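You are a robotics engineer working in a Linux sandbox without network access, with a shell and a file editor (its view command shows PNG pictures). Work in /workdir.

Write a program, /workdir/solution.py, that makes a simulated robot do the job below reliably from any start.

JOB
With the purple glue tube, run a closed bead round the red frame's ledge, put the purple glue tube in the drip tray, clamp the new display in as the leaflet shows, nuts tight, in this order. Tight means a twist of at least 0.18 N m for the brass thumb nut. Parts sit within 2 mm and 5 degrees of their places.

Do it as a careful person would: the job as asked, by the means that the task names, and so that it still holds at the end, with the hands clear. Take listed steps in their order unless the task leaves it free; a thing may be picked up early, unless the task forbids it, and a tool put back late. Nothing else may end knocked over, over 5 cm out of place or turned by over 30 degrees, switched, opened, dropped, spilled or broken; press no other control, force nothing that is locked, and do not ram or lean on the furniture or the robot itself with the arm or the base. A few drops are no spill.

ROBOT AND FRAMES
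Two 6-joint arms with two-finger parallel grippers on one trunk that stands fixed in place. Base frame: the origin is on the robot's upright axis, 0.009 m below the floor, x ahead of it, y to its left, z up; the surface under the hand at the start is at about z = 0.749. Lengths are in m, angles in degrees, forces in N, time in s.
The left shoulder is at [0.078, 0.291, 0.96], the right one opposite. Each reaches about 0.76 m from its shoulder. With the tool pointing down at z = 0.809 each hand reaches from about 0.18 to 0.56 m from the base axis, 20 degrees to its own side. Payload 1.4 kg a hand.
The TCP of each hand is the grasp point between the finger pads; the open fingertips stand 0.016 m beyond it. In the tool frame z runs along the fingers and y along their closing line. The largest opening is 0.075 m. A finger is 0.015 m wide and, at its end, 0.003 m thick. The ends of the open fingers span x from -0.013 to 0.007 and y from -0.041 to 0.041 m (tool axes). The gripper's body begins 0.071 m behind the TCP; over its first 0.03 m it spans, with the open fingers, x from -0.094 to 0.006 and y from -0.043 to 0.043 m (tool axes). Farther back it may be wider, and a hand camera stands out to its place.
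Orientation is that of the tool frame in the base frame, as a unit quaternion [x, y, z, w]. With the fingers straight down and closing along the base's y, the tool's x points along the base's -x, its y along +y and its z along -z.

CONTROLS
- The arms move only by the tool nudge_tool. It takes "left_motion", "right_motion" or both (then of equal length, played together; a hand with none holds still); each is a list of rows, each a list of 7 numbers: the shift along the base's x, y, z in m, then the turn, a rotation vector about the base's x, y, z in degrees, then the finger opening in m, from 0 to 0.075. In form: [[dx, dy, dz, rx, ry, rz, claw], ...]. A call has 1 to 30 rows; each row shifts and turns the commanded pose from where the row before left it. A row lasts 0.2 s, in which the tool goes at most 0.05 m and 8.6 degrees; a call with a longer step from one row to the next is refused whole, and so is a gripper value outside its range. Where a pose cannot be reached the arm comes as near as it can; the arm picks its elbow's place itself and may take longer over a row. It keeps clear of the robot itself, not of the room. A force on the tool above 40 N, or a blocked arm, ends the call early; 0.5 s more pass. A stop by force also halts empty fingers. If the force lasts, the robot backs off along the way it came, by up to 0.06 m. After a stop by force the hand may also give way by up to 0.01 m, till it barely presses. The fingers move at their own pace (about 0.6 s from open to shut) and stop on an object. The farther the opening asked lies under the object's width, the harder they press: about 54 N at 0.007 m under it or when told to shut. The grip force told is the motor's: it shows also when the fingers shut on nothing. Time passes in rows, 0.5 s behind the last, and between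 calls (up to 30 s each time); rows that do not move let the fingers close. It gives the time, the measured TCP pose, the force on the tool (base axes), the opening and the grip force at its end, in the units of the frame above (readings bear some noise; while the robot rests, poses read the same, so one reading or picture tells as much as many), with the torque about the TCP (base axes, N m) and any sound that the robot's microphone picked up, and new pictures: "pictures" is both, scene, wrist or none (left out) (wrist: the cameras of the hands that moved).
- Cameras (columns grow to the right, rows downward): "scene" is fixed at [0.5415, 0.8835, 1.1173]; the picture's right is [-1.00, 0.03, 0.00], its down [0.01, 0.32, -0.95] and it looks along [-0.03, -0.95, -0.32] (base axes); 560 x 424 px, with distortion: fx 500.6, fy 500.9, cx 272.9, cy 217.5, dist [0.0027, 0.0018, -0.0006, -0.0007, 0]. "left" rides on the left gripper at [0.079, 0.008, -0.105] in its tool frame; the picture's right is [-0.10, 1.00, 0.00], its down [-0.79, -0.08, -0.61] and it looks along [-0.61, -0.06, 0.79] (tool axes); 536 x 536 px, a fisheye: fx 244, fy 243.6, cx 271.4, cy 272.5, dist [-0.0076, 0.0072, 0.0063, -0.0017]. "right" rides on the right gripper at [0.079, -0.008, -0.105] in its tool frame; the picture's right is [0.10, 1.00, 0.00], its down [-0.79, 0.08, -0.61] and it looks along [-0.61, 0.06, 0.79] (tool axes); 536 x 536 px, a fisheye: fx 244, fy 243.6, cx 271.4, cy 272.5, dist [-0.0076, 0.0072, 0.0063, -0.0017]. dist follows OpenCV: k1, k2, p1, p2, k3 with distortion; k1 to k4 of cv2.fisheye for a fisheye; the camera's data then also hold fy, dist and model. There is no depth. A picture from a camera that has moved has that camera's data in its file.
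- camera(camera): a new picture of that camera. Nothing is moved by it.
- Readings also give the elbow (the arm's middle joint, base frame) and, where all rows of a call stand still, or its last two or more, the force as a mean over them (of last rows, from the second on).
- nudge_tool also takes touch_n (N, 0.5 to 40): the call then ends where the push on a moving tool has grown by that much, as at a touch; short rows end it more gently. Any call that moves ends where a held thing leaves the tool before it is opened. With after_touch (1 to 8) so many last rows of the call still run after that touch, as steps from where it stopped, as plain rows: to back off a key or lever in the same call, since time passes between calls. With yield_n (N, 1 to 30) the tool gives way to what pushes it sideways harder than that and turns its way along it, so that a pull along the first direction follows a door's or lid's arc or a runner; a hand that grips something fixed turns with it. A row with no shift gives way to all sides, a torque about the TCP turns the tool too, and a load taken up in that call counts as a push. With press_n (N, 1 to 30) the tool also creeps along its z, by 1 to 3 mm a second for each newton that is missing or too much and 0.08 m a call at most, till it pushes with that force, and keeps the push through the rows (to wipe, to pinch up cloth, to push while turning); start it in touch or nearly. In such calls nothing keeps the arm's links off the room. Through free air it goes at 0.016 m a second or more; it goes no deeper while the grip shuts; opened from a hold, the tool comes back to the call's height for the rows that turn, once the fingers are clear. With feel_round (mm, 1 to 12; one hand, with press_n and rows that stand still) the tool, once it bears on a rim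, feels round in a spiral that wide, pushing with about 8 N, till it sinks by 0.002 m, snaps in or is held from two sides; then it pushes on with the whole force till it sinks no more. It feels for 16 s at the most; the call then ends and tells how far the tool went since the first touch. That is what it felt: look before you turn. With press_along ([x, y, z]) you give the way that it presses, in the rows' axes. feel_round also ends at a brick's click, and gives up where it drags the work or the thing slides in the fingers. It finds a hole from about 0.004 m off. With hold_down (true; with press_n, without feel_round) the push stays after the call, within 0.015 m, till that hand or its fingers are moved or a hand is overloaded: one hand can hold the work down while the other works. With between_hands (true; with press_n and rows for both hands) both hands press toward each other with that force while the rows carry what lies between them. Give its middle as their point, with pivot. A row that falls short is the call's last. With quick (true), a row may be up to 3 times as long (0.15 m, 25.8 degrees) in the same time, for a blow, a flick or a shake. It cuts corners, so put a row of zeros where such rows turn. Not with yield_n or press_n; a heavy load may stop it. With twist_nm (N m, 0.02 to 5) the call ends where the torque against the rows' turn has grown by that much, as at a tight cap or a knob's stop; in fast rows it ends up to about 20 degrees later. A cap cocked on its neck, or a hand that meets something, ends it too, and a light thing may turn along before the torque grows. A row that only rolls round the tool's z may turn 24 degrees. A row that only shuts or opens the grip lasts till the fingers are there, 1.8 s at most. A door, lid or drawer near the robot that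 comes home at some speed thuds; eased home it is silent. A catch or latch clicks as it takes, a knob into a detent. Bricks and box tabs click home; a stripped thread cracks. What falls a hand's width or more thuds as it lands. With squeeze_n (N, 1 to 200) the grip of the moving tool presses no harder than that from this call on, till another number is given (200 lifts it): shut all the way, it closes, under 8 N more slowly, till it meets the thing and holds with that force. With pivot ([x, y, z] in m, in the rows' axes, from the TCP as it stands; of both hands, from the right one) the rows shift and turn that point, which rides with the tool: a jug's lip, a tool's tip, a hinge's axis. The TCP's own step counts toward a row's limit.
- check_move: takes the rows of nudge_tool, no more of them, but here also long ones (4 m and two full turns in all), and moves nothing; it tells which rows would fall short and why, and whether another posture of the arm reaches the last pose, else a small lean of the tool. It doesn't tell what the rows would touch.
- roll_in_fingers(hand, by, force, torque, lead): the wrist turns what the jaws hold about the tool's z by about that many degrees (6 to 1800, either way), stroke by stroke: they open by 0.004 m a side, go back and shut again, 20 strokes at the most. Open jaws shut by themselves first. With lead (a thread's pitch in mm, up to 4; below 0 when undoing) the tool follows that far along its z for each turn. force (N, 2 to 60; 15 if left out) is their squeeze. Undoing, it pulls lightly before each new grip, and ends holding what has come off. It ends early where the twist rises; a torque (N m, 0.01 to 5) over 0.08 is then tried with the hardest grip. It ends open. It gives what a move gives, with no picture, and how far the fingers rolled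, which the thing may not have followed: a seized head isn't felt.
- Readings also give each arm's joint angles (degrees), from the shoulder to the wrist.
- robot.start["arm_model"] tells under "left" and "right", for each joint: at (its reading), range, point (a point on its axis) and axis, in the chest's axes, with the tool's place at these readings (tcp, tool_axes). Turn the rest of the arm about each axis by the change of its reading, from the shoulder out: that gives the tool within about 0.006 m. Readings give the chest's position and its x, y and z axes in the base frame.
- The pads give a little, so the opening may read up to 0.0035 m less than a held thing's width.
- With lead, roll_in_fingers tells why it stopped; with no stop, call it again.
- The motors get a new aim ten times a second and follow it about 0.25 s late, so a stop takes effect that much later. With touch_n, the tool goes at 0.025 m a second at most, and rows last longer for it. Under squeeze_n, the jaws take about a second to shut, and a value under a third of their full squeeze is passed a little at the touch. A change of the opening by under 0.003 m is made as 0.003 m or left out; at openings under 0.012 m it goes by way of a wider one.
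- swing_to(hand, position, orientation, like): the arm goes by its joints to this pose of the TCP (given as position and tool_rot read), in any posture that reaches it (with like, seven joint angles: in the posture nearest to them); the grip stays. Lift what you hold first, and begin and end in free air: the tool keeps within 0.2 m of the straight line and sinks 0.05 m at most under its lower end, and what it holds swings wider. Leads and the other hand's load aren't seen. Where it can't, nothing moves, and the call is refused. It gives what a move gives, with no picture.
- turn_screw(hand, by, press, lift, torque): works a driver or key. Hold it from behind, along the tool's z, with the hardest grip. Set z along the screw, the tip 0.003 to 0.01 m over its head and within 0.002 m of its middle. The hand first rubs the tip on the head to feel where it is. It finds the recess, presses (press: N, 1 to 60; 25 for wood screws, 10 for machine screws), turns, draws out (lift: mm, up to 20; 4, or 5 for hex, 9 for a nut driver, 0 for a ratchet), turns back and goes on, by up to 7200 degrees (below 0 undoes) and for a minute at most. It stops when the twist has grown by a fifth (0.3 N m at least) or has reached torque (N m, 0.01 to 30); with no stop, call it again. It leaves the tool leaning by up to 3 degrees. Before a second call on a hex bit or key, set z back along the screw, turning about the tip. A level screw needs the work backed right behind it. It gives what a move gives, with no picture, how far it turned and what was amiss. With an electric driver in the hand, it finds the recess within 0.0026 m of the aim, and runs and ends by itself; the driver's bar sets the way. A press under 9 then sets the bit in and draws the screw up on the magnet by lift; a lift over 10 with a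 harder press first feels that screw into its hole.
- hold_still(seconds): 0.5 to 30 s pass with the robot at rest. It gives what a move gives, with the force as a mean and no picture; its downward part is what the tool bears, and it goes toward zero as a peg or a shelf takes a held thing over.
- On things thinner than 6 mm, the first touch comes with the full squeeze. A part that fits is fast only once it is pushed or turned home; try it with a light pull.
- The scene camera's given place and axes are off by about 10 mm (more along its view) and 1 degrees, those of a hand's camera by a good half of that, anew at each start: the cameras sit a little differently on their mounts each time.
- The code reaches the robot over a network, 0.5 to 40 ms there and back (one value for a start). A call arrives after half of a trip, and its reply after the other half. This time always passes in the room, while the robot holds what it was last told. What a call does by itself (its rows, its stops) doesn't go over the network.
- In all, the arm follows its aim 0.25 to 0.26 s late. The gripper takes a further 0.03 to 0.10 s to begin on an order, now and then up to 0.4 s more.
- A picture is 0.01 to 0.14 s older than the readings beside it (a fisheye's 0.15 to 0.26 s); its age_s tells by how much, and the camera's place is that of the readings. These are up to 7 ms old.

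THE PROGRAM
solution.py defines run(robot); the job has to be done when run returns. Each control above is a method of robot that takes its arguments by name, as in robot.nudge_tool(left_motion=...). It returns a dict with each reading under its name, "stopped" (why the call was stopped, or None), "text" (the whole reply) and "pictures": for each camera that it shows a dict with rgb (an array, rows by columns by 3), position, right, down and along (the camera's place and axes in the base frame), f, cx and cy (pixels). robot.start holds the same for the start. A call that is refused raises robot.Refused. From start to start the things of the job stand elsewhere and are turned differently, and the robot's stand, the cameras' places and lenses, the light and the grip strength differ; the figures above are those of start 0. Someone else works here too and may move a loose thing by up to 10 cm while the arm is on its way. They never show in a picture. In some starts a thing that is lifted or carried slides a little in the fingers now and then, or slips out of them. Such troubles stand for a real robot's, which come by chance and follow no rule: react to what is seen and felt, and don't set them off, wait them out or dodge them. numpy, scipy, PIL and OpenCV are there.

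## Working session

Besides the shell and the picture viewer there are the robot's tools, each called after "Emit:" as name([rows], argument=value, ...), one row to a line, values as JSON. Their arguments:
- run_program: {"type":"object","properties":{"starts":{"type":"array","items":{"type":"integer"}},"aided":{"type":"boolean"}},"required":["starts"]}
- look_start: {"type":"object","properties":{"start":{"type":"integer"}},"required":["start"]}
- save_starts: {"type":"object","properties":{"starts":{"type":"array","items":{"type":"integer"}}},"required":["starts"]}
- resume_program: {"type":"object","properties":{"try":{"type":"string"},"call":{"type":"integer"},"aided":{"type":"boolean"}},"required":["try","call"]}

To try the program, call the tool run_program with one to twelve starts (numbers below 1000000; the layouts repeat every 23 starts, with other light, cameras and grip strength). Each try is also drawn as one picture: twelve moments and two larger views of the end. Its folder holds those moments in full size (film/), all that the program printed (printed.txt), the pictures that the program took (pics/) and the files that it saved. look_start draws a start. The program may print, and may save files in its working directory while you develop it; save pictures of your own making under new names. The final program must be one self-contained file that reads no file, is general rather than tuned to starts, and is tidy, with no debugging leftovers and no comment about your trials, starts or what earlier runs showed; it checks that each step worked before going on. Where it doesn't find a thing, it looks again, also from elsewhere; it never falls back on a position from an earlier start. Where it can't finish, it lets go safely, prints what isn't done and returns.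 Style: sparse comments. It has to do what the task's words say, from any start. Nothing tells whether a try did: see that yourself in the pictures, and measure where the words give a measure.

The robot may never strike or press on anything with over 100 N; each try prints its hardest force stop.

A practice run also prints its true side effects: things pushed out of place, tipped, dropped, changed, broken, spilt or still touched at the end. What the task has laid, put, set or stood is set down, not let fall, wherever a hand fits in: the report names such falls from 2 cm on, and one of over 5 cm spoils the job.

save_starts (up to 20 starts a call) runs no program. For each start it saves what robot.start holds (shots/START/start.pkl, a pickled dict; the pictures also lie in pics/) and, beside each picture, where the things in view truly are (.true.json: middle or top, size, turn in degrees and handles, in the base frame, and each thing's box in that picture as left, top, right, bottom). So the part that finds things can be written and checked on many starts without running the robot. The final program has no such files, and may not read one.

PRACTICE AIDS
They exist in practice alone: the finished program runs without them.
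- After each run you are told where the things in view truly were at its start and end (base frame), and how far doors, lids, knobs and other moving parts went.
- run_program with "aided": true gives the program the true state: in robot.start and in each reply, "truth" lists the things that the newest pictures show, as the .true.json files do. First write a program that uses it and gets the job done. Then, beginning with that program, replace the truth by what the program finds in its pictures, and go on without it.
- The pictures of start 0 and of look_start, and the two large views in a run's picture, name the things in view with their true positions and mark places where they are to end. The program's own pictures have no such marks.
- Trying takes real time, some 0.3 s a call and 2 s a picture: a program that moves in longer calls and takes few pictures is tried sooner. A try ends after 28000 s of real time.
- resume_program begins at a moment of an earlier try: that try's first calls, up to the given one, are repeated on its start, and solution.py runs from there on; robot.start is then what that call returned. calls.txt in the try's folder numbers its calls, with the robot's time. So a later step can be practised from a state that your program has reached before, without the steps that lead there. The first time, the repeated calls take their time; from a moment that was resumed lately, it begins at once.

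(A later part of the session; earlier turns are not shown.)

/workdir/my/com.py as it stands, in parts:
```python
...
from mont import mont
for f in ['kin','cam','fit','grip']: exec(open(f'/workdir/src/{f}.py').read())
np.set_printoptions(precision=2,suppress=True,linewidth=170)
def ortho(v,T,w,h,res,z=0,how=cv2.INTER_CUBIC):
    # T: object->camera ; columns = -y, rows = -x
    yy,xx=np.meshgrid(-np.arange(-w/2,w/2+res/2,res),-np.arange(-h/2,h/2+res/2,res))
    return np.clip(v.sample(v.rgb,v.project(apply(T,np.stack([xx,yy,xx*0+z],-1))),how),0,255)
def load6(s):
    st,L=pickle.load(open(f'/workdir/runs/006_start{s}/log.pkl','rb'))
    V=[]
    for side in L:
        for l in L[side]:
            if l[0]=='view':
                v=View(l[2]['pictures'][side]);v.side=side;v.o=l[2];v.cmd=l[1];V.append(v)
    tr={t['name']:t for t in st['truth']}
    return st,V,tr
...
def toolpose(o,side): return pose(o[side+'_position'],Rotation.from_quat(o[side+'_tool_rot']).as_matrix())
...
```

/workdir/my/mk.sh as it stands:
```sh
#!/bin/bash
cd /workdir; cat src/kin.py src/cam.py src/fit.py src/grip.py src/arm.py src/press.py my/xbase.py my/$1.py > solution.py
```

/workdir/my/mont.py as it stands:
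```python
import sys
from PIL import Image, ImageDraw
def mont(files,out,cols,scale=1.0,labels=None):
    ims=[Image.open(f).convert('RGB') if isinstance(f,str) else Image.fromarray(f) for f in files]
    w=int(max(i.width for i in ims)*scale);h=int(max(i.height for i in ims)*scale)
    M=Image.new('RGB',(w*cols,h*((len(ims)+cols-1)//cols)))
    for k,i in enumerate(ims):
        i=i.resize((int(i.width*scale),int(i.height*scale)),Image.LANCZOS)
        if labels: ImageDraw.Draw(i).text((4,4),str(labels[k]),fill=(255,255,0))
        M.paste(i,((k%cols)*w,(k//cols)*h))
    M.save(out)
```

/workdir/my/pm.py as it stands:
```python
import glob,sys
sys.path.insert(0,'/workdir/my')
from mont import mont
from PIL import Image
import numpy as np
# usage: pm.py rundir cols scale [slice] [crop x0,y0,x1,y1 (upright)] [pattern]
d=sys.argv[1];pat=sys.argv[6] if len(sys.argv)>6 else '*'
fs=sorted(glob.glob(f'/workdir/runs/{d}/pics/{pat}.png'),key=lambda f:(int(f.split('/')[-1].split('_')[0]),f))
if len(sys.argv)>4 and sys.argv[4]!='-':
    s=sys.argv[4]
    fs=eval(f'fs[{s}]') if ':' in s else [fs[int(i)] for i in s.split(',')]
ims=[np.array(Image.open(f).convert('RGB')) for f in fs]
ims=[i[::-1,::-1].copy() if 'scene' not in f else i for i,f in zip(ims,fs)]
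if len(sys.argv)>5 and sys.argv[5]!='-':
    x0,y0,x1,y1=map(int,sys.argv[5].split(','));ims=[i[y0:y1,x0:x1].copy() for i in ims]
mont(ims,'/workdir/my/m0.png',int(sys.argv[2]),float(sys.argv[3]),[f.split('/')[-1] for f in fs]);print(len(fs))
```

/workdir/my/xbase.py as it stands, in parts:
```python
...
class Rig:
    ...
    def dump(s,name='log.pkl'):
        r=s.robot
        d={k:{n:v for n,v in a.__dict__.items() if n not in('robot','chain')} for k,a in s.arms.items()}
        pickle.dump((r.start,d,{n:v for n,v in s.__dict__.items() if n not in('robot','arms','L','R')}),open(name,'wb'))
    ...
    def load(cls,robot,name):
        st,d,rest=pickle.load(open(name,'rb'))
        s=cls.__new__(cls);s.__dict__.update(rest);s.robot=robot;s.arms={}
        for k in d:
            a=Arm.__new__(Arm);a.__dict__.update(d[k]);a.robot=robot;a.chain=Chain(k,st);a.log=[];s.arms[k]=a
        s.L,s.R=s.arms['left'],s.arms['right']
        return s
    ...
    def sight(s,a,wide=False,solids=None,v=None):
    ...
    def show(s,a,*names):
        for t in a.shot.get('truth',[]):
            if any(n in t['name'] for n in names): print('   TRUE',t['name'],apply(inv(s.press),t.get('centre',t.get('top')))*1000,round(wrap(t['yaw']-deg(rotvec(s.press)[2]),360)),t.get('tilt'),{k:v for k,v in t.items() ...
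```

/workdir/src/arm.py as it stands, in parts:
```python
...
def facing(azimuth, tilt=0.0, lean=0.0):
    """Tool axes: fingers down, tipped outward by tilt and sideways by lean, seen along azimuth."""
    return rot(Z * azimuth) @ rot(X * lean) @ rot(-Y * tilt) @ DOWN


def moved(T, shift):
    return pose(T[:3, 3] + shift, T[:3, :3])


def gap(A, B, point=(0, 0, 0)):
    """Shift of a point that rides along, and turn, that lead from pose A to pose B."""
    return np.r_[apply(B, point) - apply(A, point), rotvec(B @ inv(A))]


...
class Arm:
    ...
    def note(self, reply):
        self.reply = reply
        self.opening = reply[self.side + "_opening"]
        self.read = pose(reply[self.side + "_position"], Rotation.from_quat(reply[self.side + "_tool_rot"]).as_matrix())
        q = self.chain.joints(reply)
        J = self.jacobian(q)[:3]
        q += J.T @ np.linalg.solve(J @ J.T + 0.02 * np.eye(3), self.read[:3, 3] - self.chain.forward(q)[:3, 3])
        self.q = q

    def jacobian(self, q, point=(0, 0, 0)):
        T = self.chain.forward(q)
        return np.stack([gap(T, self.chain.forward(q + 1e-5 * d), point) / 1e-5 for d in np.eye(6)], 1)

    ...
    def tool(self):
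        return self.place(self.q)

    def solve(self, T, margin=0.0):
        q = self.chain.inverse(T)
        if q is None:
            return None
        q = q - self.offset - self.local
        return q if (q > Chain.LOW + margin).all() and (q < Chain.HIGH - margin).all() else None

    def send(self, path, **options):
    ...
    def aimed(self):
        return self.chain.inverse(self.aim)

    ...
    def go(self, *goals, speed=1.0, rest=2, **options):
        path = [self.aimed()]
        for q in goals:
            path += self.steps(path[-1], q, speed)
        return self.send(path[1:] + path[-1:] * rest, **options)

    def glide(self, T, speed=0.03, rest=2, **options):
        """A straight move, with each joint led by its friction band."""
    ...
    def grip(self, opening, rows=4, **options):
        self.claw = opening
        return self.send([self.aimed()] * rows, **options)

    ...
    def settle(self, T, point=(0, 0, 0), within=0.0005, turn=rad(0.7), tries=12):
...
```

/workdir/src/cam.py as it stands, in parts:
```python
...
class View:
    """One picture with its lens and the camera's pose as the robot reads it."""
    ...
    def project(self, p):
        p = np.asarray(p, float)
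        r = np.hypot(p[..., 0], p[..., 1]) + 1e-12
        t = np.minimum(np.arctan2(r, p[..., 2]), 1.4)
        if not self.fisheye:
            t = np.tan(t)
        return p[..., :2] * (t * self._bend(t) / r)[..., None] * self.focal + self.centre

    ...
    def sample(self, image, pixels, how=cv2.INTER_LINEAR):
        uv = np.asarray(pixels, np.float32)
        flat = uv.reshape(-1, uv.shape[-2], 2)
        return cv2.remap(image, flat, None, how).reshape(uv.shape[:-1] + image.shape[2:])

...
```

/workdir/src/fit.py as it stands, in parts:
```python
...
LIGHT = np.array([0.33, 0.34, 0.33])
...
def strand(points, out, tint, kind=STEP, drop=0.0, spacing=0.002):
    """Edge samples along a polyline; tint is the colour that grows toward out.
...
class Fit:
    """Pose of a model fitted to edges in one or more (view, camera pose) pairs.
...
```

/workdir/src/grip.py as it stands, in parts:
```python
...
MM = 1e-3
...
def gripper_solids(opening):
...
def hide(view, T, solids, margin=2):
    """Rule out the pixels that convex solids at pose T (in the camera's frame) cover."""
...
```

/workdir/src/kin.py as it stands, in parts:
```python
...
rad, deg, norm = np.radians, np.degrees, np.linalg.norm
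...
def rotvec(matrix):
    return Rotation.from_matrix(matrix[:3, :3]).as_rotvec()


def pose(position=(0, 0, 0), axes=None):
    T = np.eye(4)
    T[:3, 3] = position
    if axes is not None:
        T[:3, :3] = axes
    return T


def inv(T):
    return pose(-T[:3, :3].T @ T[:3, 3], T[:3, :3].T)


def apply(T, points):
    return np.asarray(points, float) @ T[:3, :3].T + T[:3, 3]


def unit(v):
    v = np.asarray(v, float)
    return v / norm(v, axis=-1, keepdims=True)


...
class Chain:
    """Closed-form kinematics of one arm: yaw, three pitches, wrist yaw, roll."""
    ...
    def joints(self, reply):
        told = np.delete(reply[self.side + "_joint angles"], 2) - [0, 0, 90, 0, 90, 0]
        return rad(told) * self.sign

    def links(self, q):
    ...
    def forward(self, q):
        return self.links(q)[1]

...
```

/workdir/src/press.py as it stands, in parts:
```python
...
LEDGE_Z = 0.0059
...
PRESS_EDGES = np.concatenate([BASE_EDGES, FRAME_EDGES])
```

View /workdir/my/m0.png

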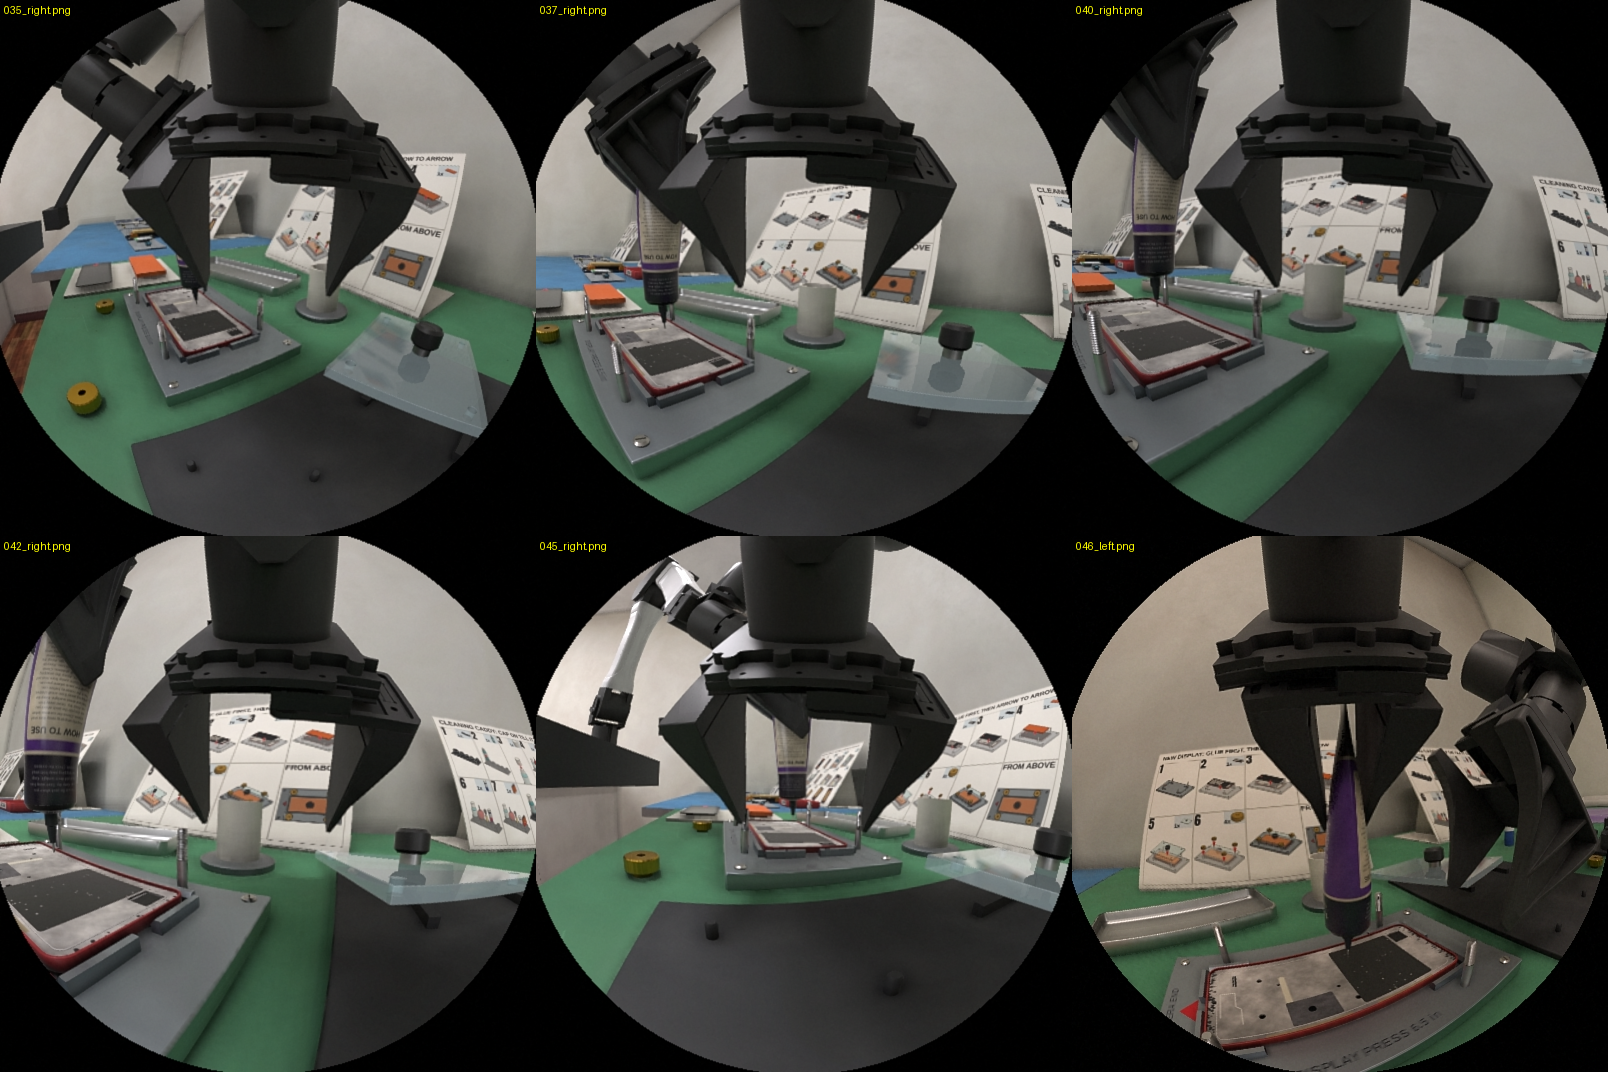

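```bash
cd /workdir && sed -i "s/\['kin','cam','fit','grip'\]/['kin','cam','fit','grip','arm','press']/" my/com.py && cat >> my/com.py <<'E'
def loadrun(name,f='log.pkl'):
    st,d,r=pickle.load(open(f'/workdir/runs/{name}/{f}','rb'))
    V={}
    for side in d:
        V[side]=[]
        for l in d[side]['log']:
            if isinstance(l[0],str):
                v=View(l[-1]['pictures'][side]);v.q,v.aim,v.tool,v.opening=l[1:5];v.H=d[side]['mount'];v.C=v.tool@v.H;v.truth=l[-1].get('truth');v.side=side
                hide(v,inv(v.H),gripper_solids(v.opening));V[side].append(v)
    return st,d,r,V
def locate(v,press,edges=None,wide=True):
    f=max((Fit([(v,v.C)],PRESS_EDGES if edges is None else edges,press@pose(d),(20,20,20,5,5,5),(16,8,4,2),press) for d in [(0,0,0),(0,.015,0),(0,-.015,0),(.012,0,0),(-.012,0,0)][:5 if wide else 1]),key=lambda f:f.count)
    v.P=inv(f.pose)@v.C;v.fit=f
    return v.P
def side_ortho(v,T,w,z0,z1,res):
    # T object->camera; plane through the object's z axis facing the camera
    e=inv(T)[:3,3];u=unit(np.cross(Z,e))
    a,z=np.meshgrid(np.arange(-w/2,w/2+res/2,res),np.arange(z1,z0-res/2,-res))
    im=np.clip(v.sample(v.rgb,v.project(apply(T,a[...,None]*u+z[...,None]*Z)),cv2.INTER_CUBIC),0,255)
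    return im
def grid(im,x0,y0,res,step=.005,sx=1,sy=-1):
    im=np.ascontiguousarray(im.clip(0,255).astype(np.uint8));h,w=im.shape[:2]
    for k in range(-200,200):
        x=int(round((k*step-x0)/res*sx));y=int(round((k*step-y0)/res*sy))
        if 0<=x<w: im[::6,x]=(0,255,255);cv2.putText(im,'%g'%round(k*step*1000),(x-6,h-4),0,.35,(255,255,0))
        if 0<=y<h: im[y,::6]=(0,255,255);cv2.putText(im,'%g'%round(k*step*1000),(0,y-2),0,.35,(255,255,0))
    return im
E
cat > my/t16.py <<'E'
exec(open('my/com.py').read())
st,d,r,V=loadrun('010_start21')
W=V['right'][1:5]+V['left'][-1:]
for v in W: locate(v,r['press'])
def tube(eye):
    u=unit(np.cross(Z,eye));out=[]
    for s in(1,-1):
        for (r0,z0),(r1,z1) in [((14,22),(14,36)),((1.4,5),(2.6,11))]:
            c=r0*MM/norm(eye[:2]);n=s*u*np.sqrt(1-c*c)+c*unit(eye*[1,1,0])
            out.append(strand([n*r0*MM+Z*z0*MM,n*r1*MM+Z*z1*MM],n,LIGHT,spacing=.001))
    return np.concatenate(out)
T0=W[-1].P@inv(W[-1].H)@inv(pose((0,0,.095),facing(0,rad(55))))
T0=pose(T0[:3,3]-[.007,0,0],T0[:3,:3])
f=Fit([(v,v.P) for v in W],tube,T0,(8,8,1,5,5,.01),(14,8,4,2))
print(f.pose[:3,3]*1000,deg(rotvec(f.pose)),f.support,apply(f.pose,[0,0,.0765])*1000)
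res=.0001
mont([grid(side_ortho(v,inv(v.P)@f.pose,.034,-.005,.065,res)*1.5,-.017,.065,res) for v in W],'my/m0.png',5)
res=.0002
mont([grid(side_ortho(v,inv(v.P)@f.pose,.06,-.005,.165,res)*1.5,-.03,.165,res,.01) for v in W],'my/m1.png',5)
pickle.dump(f.pose,open('/tmp/tube.pkl','wb'))
E
python my/t16.py
```

```text
[ -7.91 -11.12  18.24] [ 15.09  11.86 -19.74] 0.2962962962962963 [  3.92 -33.19  90.52]
```

View /workdir/my/m0.png

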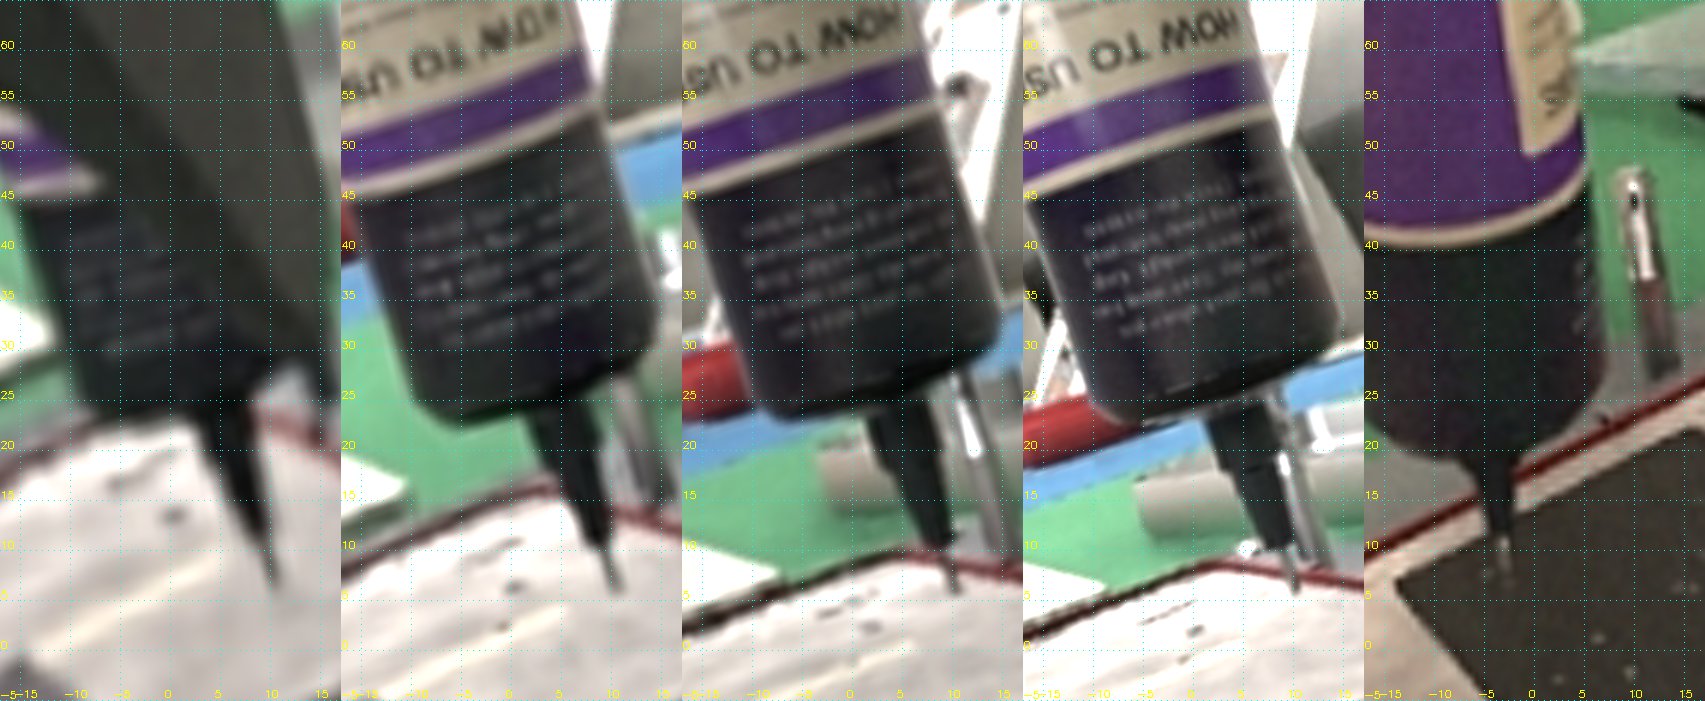

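```bash
cd /workdir && cat >> my/t16.py <<'E'
def tri(pts):
    A=np.zeros((3,3));b=np.zeros(3)
    for v,p in zip(W,pts):
        if p is None: continue
        e=apply(inv(f.pose),v.P[:3,3]);u=unit(np.cross(Z,e));d=unit(apply(f.pose,(p[0]*u+p[1]*Z)*MM)-v.P[:3,3])
        M=np.eye(3)-np.outer(d,d);A+=M;b+=M@v.P[:3,3]
    return np.linalg.solve(A,b)
tip=tri([(10.6,5.8),(10.7,5.6),(10.5,5.6),(10.3,5.8),(-2.8,6.8)]);ring=tri([None,(-3.6,49.5),(-3.9,49.6),(-4.2,50),(-8.5,47)])
z=unit(ring-tip);y=(W[-1].P@inv(W[-1].H))[:3,1];x=unit(np.cross(y,z));T=pose(tip,np.c_[x,np.cross(z,x),z])
print(tip*1000,z,norm(ring-tip),apply(T,[0,0,.0765])*1000)
res=.0001
mont([grid(side_ortho(v,inv(v.P)@T,.034,-.005,.065,res)*1.5,-.017,.065,res) for v in W],'my/m0.png',5)
res=.0002
mont([grid(side_ortho(v,inv(v.P)@T,.06,-.005,.165,res)*1.5,-.03,.165,res,.01) for v in W],'my/m1.png',5)
pickle.dump(T,open('/tmp/tube.pkl','wb'))
E
python my/t16.py
```

```text
[ -7.91 -11.12  18.24] [ 15.09  11.86 -19.74] 0.2962962962962963 [  3.92 -33.19  90.52]
[  3.33 -14.04  19.53] [-0.08 -0.05  1.  ] 0.046952423464158566 [ -2.46 -17.49  95.73]
```

View /workdir/my/m0.png

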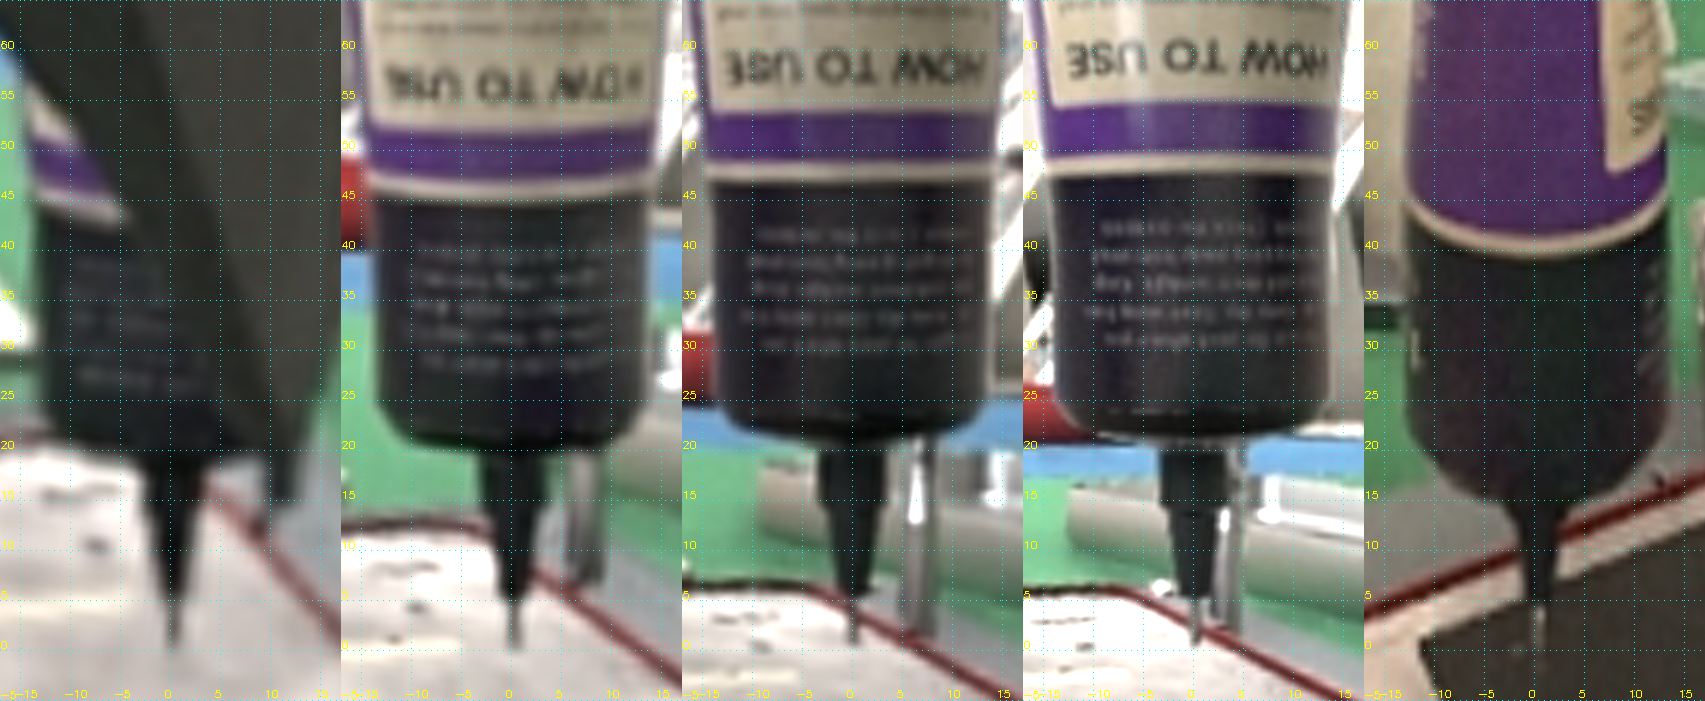

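View /workdir/my/m1.png

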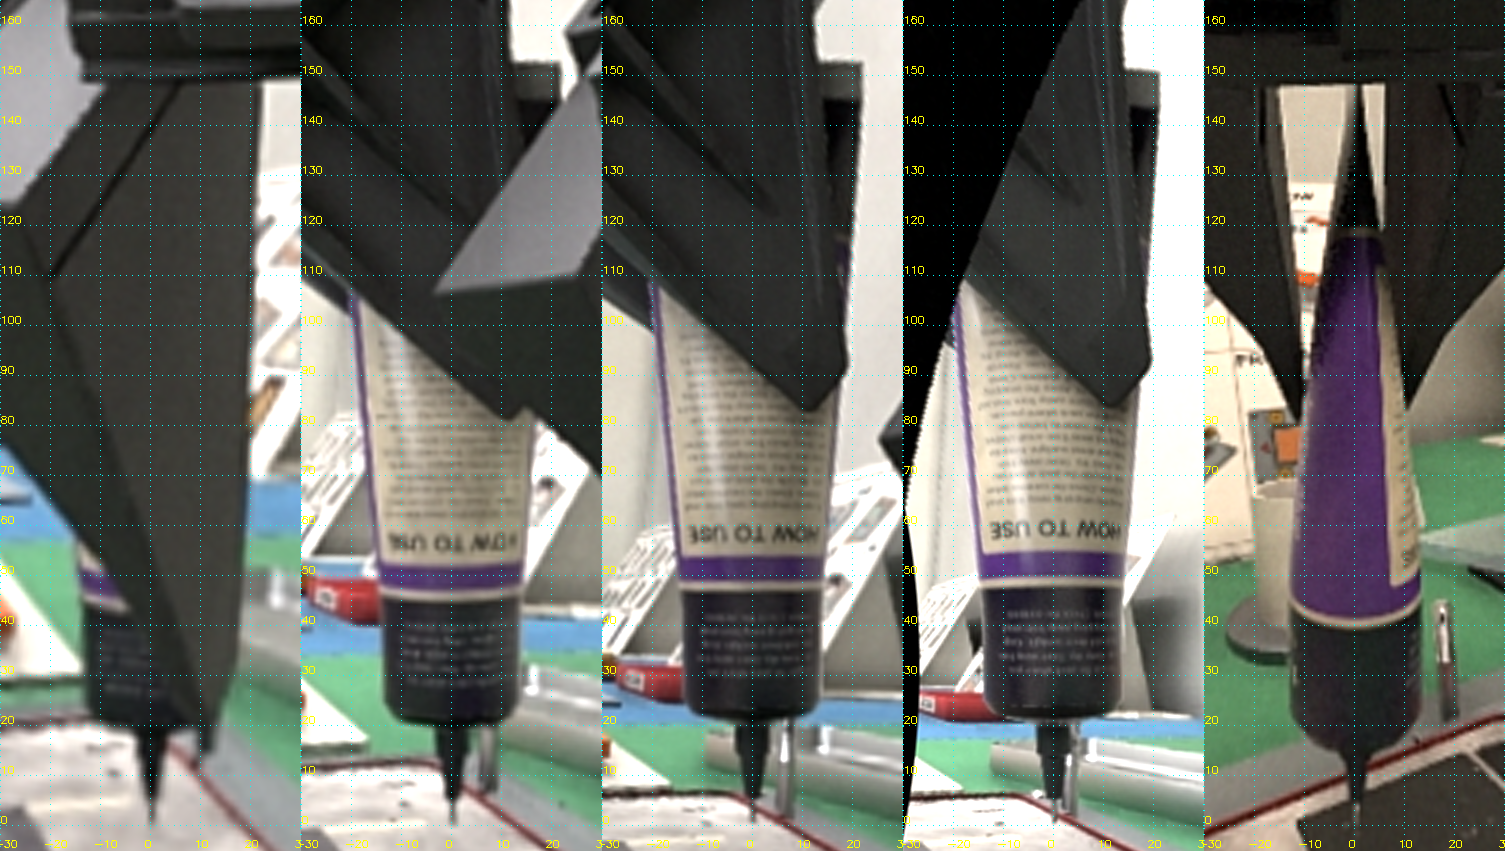

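```bash
cd /workdir
cat > my/t17.py <<'E'
exec(open('my/com.py').read())
for s in [17,1]:
  st,V,tr=load6(s)
  for side in['left','right']:
    c=Chain(side,st);O=[v.o for v in V if v.side==side];f0=c.foot.copy()
    def res(x,chest=1):
        c.SHOULDER,c.UPPER,c.FORE,c.FORE_UP,c.WRIST,c.HAND,c.CRANK=x[:7]/1000;c.foot=x[7:10]/1000
        r=[]
        for o in O:
            B=pose(o['chest position'],np.array(o['chest axes']).T) if chest else pose((0,0,.96))
            L,T=c.links(c.joints(o)+rad(x[10:16]));T=B@T@pose((0,x[16]/1000,0))
            g=gap(T,toolpose(o,side));r.append([*g[:3]*1000,*deg(g[3:])*8,*(o[side+'_elbow']-apply(B,L[1]))*1000])
        return np.array(r)
    x0=np.r_[20,264,245,60,74,166.2,44,f0[:2]*1000,0,np.zeros(7)]
    o=least_squares(lambda x:np.r_[res(x).ravel(),(x-x0)*.2],x0);print(side,f0*1000,o.x,res(o.x).std(0),res(x0).mean(0))
    print(np.std([o['chest position'] for o in O],0)*1000,np.std([o['chest axes'] for o in O],0).ravel()*1000)
    # after per-sample joint refinement
    res(x0);R=[]
    for o in O:
        B=pose((0,0,.96));q0=c.joints(o)
        def e(q):
            L,T=c.links(q);g=gap(B@T,toolpose(o,side));return np.r_[g[:3]*1000/.06,deg(g[3:])/.035,(o[side+'_elbow']-apply(B,L[1]))*1000/.06,deg(q-q0)/.03]
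        R.append(least_squares(e,q0).fun)
    print('  ',np.mean(R,0),'\n  ',np.std(R,0))
E
python my/t17.py
```

```text
left [ 60.  300.  959.9] [ 19.79 264.17 244.98  60.    73.99 166.29  43.95  60.07 299.93  -0.01   0.01   0.02  -0.02   0.     0.01   0.    -0.06] [0.22 0.27 0.27 0.5  0.36 0.43 0.32 0.31 0.31] [ 0.08 -0.04  0.05  0.06 -0.06  0.09  0.04 -0.01  0.08]
[0. 0. 0.] [0. 0. 0. 0. 0. 0. 0. 0. 0.]
   [ 0.25 -0.3  -0.22  0.28  0.02  0.21  0.2   0.12  0.2   0.01  0.31 -0.19 -0.45  0.06 -0.09] 
   [1.12 1.13 1.3  1.24 1.2  0.88 3.19 3.84 4.19 1.39 1.55 1.37 1.22 1.38 0.71]
right [  60.  -300.   959.9] [  19.83  264.27  244.89   60.     74.18  166.4    44.09   60.09 -300.14   -0.09    0.03    0.01   -0.07    0.06   -0.03    0.02    0.01] [0.24 0.22 0.23 0.49 0.49 0.46 0.34 0.27 0.3 ] [ 0.01 -0.02 -0.01 -0.16 -0.03  0.12  0.06  0.02  0.1 ]
[0. 0. 0.] [0. 0. 0. 0. 0. 0. 0. 0. 0.]
   [ 0.15  0.   -0.22 -0.25 -0.2   0.26  0.36 -0.15  0.75 -0.    0.5  -0.07 -0.22 -0.32 -0.16] 
   [1.27 1.41 1.46 1.23 1.54 1.06 3.78 3.39 4.37 1.18 1.39 1.52 1.42 1.54 0.92]
left [ 60.1 300.  960. ] [ 20.2  263.83 245.1   60.01  73.94 166.23  44.    59.93 300.04   0.03  -0.01  -0.04   0.05  -0.01  -0.    -0.01  -0.05] [0.19 0.21 0.28 0.42 0.43 0.51 0.33 0.39 0.32] [-0.23 -0.04 -0.09 -0.01  0.07 -0.02 -0.21  0.03 -0.02]
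[0. 0. 0.] [0. 0. 0. 0. 0. 0. 0. 0. 0.]
   [ 0.06 -0.16 -0.49 -0.07 -0.09  0.1  -1.17  0.77 -0.74 -0.3  -0.22  0.77 -0.21 -0.1  -0.06] 
   [1.04 1.29 1.62 1.35 1.25 0.92 3.32 4.98 4.4  1.34 1.62 1.74 1.13 1.31 0.77]
right [  60.1 -300.   960. ] [  20.12  264.04  244.98   59.96   74.09  166.14   43.82   60.07 -299.97   -0.3    -0.     -0.1     0.12   -0.02   -0.01    0.01    0.04] [0.16 0.22 0.23 0.44 0.42 0.34 0.3  0.29 0.29] [-0.17 -0.03 -0.12 -0.08  0.05 -0.14 -0.21 -0.07  0.  ]
[0. 0. 0.] [0. 0. 0. 0. 0. 0. 0. 0. 0.]
   [ 0.18  0.19 -0.79 -0.14 -0.11 -0.31 -1.22 -0.83 -0.52 -0.01 -0.41  1.16 -0.37 -0.13  0.14] 
   [1.13 1.36 1.18 1.42 1.22 0.94 3.93 3.72 4.33 0.82 1.38 1.59 1.11 1.43 0.75]
```

```bash
cd /workdir && python - <<'E'
import re
s=open('src/arm.py').read()
s=s.replace('''        J = self.jacobian(q)[:3]
        q += J.T @ np.linalg.solve(J @ J.T + 0.02 * np.eye(3), self.read[:3, 3] - self.chain.forward(q)[:3, 3])
        self.q = q
''','''        weight = np.repeat([7.0, 0.9], 3)
        J = self.jacobian(q) * weight[:, None]
        self.q = q + np.linalg.solve(J.T @ J + np.eye(6), J.T @ (weight * gap(self.chain.forward(q), self.read)))
''')
open('src/arm.py','w').write(s)
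E
cat >> my/t16.py <<'E'
G=W[-1].H@inv(W[-1].P)@T;print(G[:3,3]*1000,deg(rotvec(G)));pickle.dump(G,open('/tmp/tubeG.pkl','wb'))
E
python my/t16.py
cat > my/e7.py <<'E'
def run(robot):
    g=Rig.load(robot,'/workdir/runs/010_start21/log.pkl');a=g.L;b=g.R
    G=pickle.load(open('/tmp/tubeG.pkl','rb'));tip=G[:3,3]
    P=g.press[:3,3]
    b.go(b.solve(pose(P+(0.02,-.16,.12),facing(rad(25),rad(30)))),speed=.5);g.sight(b,True)
    R=(a.tool@G)[:3,:3]
    where=lambda:apply(inv(g.press)@a.tool,tip)*1000-[0,0,5.9]
    for x,h,sq,v in [(26,8,25,8),(14,5,25,8),(2,3.5,25,8),(-10,2,25,8)]:
        T=pose(apply(g.press,[x*MM,.055,LEDGE_Z+h*MM]),R)@inv(G)
        a.glide(moved(a.tool,[0,0,.02]));a.glide(moved(T,[0,0,.012]));a.settle(moved(T,[0,0,.004]),tip,within=.001);g.sight(a)
        print(a.settle(T,tip,turn=rad(1.5)),where());g.sight(a);print(a.settle(T,tip,turn=rad(1.5)),where())
        q=a.aimed();q[0]=a.q[0]-rad(.4)
        a.send([q]*3+[q-np.eye(6)[0]*(k+1)*.2*v/430 for k in range(25)],squeeze_n=sq);print(a.reply['left_finger_force'],where())
        a.grip(0,rows=2,squeeze_n=8);print(a.reply['left_finger_force'],a.reply['clock'])
        g.sight(a);print(where());g.show(a,'glue tube')
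    a.glide(moved(a.tool,[0,0,.02]));g.sight(a);g.sight(b)
    g.dump()
E
my/mk.sh e7; tail -1 runs/010_start21/calls.txt
```

```text
[ -7.91 -11.12  18.24] [ 15.09  11.86 -19.74] 0.2962962962962963 [  3.92 -33.19  90.52]
[  3.33 -14.04  19.53] [-0.08 -0.05  1.  ] 0.046952423464158566 [ -2.46 -17.49  95.73]
[73.48  4.78 58.08] [   1.78 -130.26    3.85]
38 51.4 s camera
```

Emit:
resume_program(try="010_start21", call=38, aided=true)

```text
start 21: the program ran to its end; ended at 166 s after 81 calls; force stops 0; side effects: dp glue is still touched; picture: runs/011_start21/film.png
truly, at the start (base frame, m): purple glue tube middle [0.571, -0.009, 0.827], turned -19.0 degrees; red frame middle [0.411, 0.048, 0.754], turned -179.0 degrees; drip top [0.555, 0.175, 0.742], turned -73.0 degrees; new display middle [0.298, 0.295, 0.752], turned 179.0 degrees; rubber press pad middle [0.403, 0.293, 0.755], turned -91.0 degrees; clear press plate middle [0.541, -0.16, 0.768], turned 13.0 degrees; brass thumb nut middle [0.346, -0.326, 0.745], turned 74.0 degrees; brass thumb nut middle [0.286, -0.042, 0.745], turned 67.0 degrees; brass thumb nut middle [0.272, -0.234, 0.745], turned 43.0 degrees; brass thumb nut middle [0.314, 0.129, 0.745], turned 165.0 degrees; clamp rest middle [0.443, -0.187, 0.745], turned -93.0 degrees; display rest middle [0.348, 0.294, 0.745], turned -91.0 degrees; drip tray middle [0.555, 0.175, 0.747], turned -73.0 degrees; glue stand middle [0.571, -0.009, 0.769], turned -109.0 degrees; teal mister middle [0.448, -0.417, 0.793], turned -89.0 degrees; blue swab tube middle [0.548, -0.4, 0.779], turned -89.0 degrees
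truly, at the end (base frame, m): purple glue tube middle [0.37, 0.072, 0.851], turned -26.0 degrees; red frame middle [0.411, 0.048, 0.754], turned -179.0 degrees; drip top [0.555, 0.175, 0.742], turned -73.0 degrees; new display middle [0.298, 0.295, 0.752], turned 179.0 degrees; rubber press pad middle [0.403, 0.293, 0.755], turned -91.0 degrees; clear press plate middle [0.541, -0.16, 0.768], turned 13.0 degrees; brass thumb nut middle [0.346, -0.326, 0.745], turned 74.0 degrees; brass thumb nut middle [0.286, -0.042, 0.745], turned 67.0 degrees; brass thumb nut middle [0.272, -0.234, 0.745], turned 43.0 degrees; brass thumb nut middle [0.314, 0.129, 0.745], turned 165.0 degrees; clamp rest middle [0.443, -0.187, 0.745], turned -93.0 degrees; glue stand middle [0.571, -0.009, 0.769], turned -109.0 degrees; drip tray middle [0.555, 0.175, 0.747], turned -73.0 degrees; display rest middle [0.348, 0.294, 0.745], turned -91.0 degrees; teal mister middle [0.448, -0.417, 0.793], turned -89.0 degrees; blue swab tube middle [0.548, -0.4, 0.779], turned -89.0 degrees
sight right 406 0.9 [ 2.42 -1.57 -3.15] [ 0.27 -0.29  0.08]
sight left 354 0.94 [-0.41 -1.18  0.39] [-0.13 -0.02 -0.22]
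5 [26.28 55.25  8.25]
sight left 348 0.93 [0.38 0.49 0.28] [-0.06 -0.08  0.06]
8 [25.77 55.23  8.08]
22.1 [ 5.71 21.7   8.29]
10.6 93.8
sight left 390 0.93 [ 0.32  0.7  -0.55] [0.14 0.05 0.04]
[ 5.29 21.53  7.86]
   TRUE purple glue tube [ 0.35 20.   91.  ] -27 176 {}
sight left 387 0.91 [-0.11 -0.84  0.22] [-0.18 -0.13 -0.07]
3 [13.92 55.29  5.05]
sight left 384 0.9 [ 0.01  0.02 -0.38] [ 0.02  0.03 -0.08]
3 [13.94 55.13  4.62]
21.7 [-7.49 22.21  4.24]
10.2 118.1
sight left 387 0.9 [ 0.39  0.6  -0.16] [0.09 0.02 0.06]
[-7.43 22.53  4.11]
   TRUE purple glue tube [-13.67  19.24  87.  ] -27 176 {}
sight left 391 0.89 [ 0.25 -0.84  0.35] [-0.17 -0.21 -0.15]
3 [ 2.01 54.61  3.41]
sight left 398 0.9 [-0.38  0.2  -0.08] [ 0.03 -0.01 -0.05]
0 [ 1.56 54.9   3.36]
21.5 [-20.25  22.35   3.45]
10.1 139.7
sight left 383 0.87 [ 0.63  1.02 -0.52] [0.09 0.   0.11]
[-19.85  23.42   2.99]
   TRUE purple glue tube [-26.68  18.47  86.  ] -26 175 {}
sight left 402 0.89 [0.94 0.66 0.42] [-0.22 -0.12  0.07]
2 [-9.98 55.05  1.97]
sight left 405 0.9 [-1.75 -2.49 -0.32] [ 0.02  0.01 -0.41]
5 [-10.24  54.93   1.72]
21.7 [-31.38  23.21   2.18]
10.3 164.0
sight left 377 0.84 [ 1.38  1.85 -0.2 ] [ 0.03 -0.03  0.13]
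[-30.23  24.9    2.01]
   TRUE purple glue tube [-37.63  21.66  85.  ] -27 175 {}
sight left 385 0.86 [-0.86 -0.32 -0.13] [-0.06 -0.08 -0.04]
sight right 425 0.94 [-0.59 -0.72  0.05] [-0.16  0.22 -0.2 ]
```

```bash
cd /workdir && cat > my/top.py <<'E'
exec(open('my/com.py').read())
st,d,r,V=loadrun(sys.argv[1])
res=.00012;ims=[]
for a in sys.argv[2:]:
    v=V['left' if a[0]=='l' else 'right'][int(a[1:])];locate(v,r['press'])
    ims.append(ortho(v,inv(v.P),.18,.085,res,LEDGE_Z).astype(np.uint8))
mont(ims,'my/m1.png',1)
E
python my/top.py 011_start21 l-1 r-1; python my/pm.py 011_start21 3 2.2 -12,-9,-6,-4,-3,-2 150,330,400,520
```

```text
6
```

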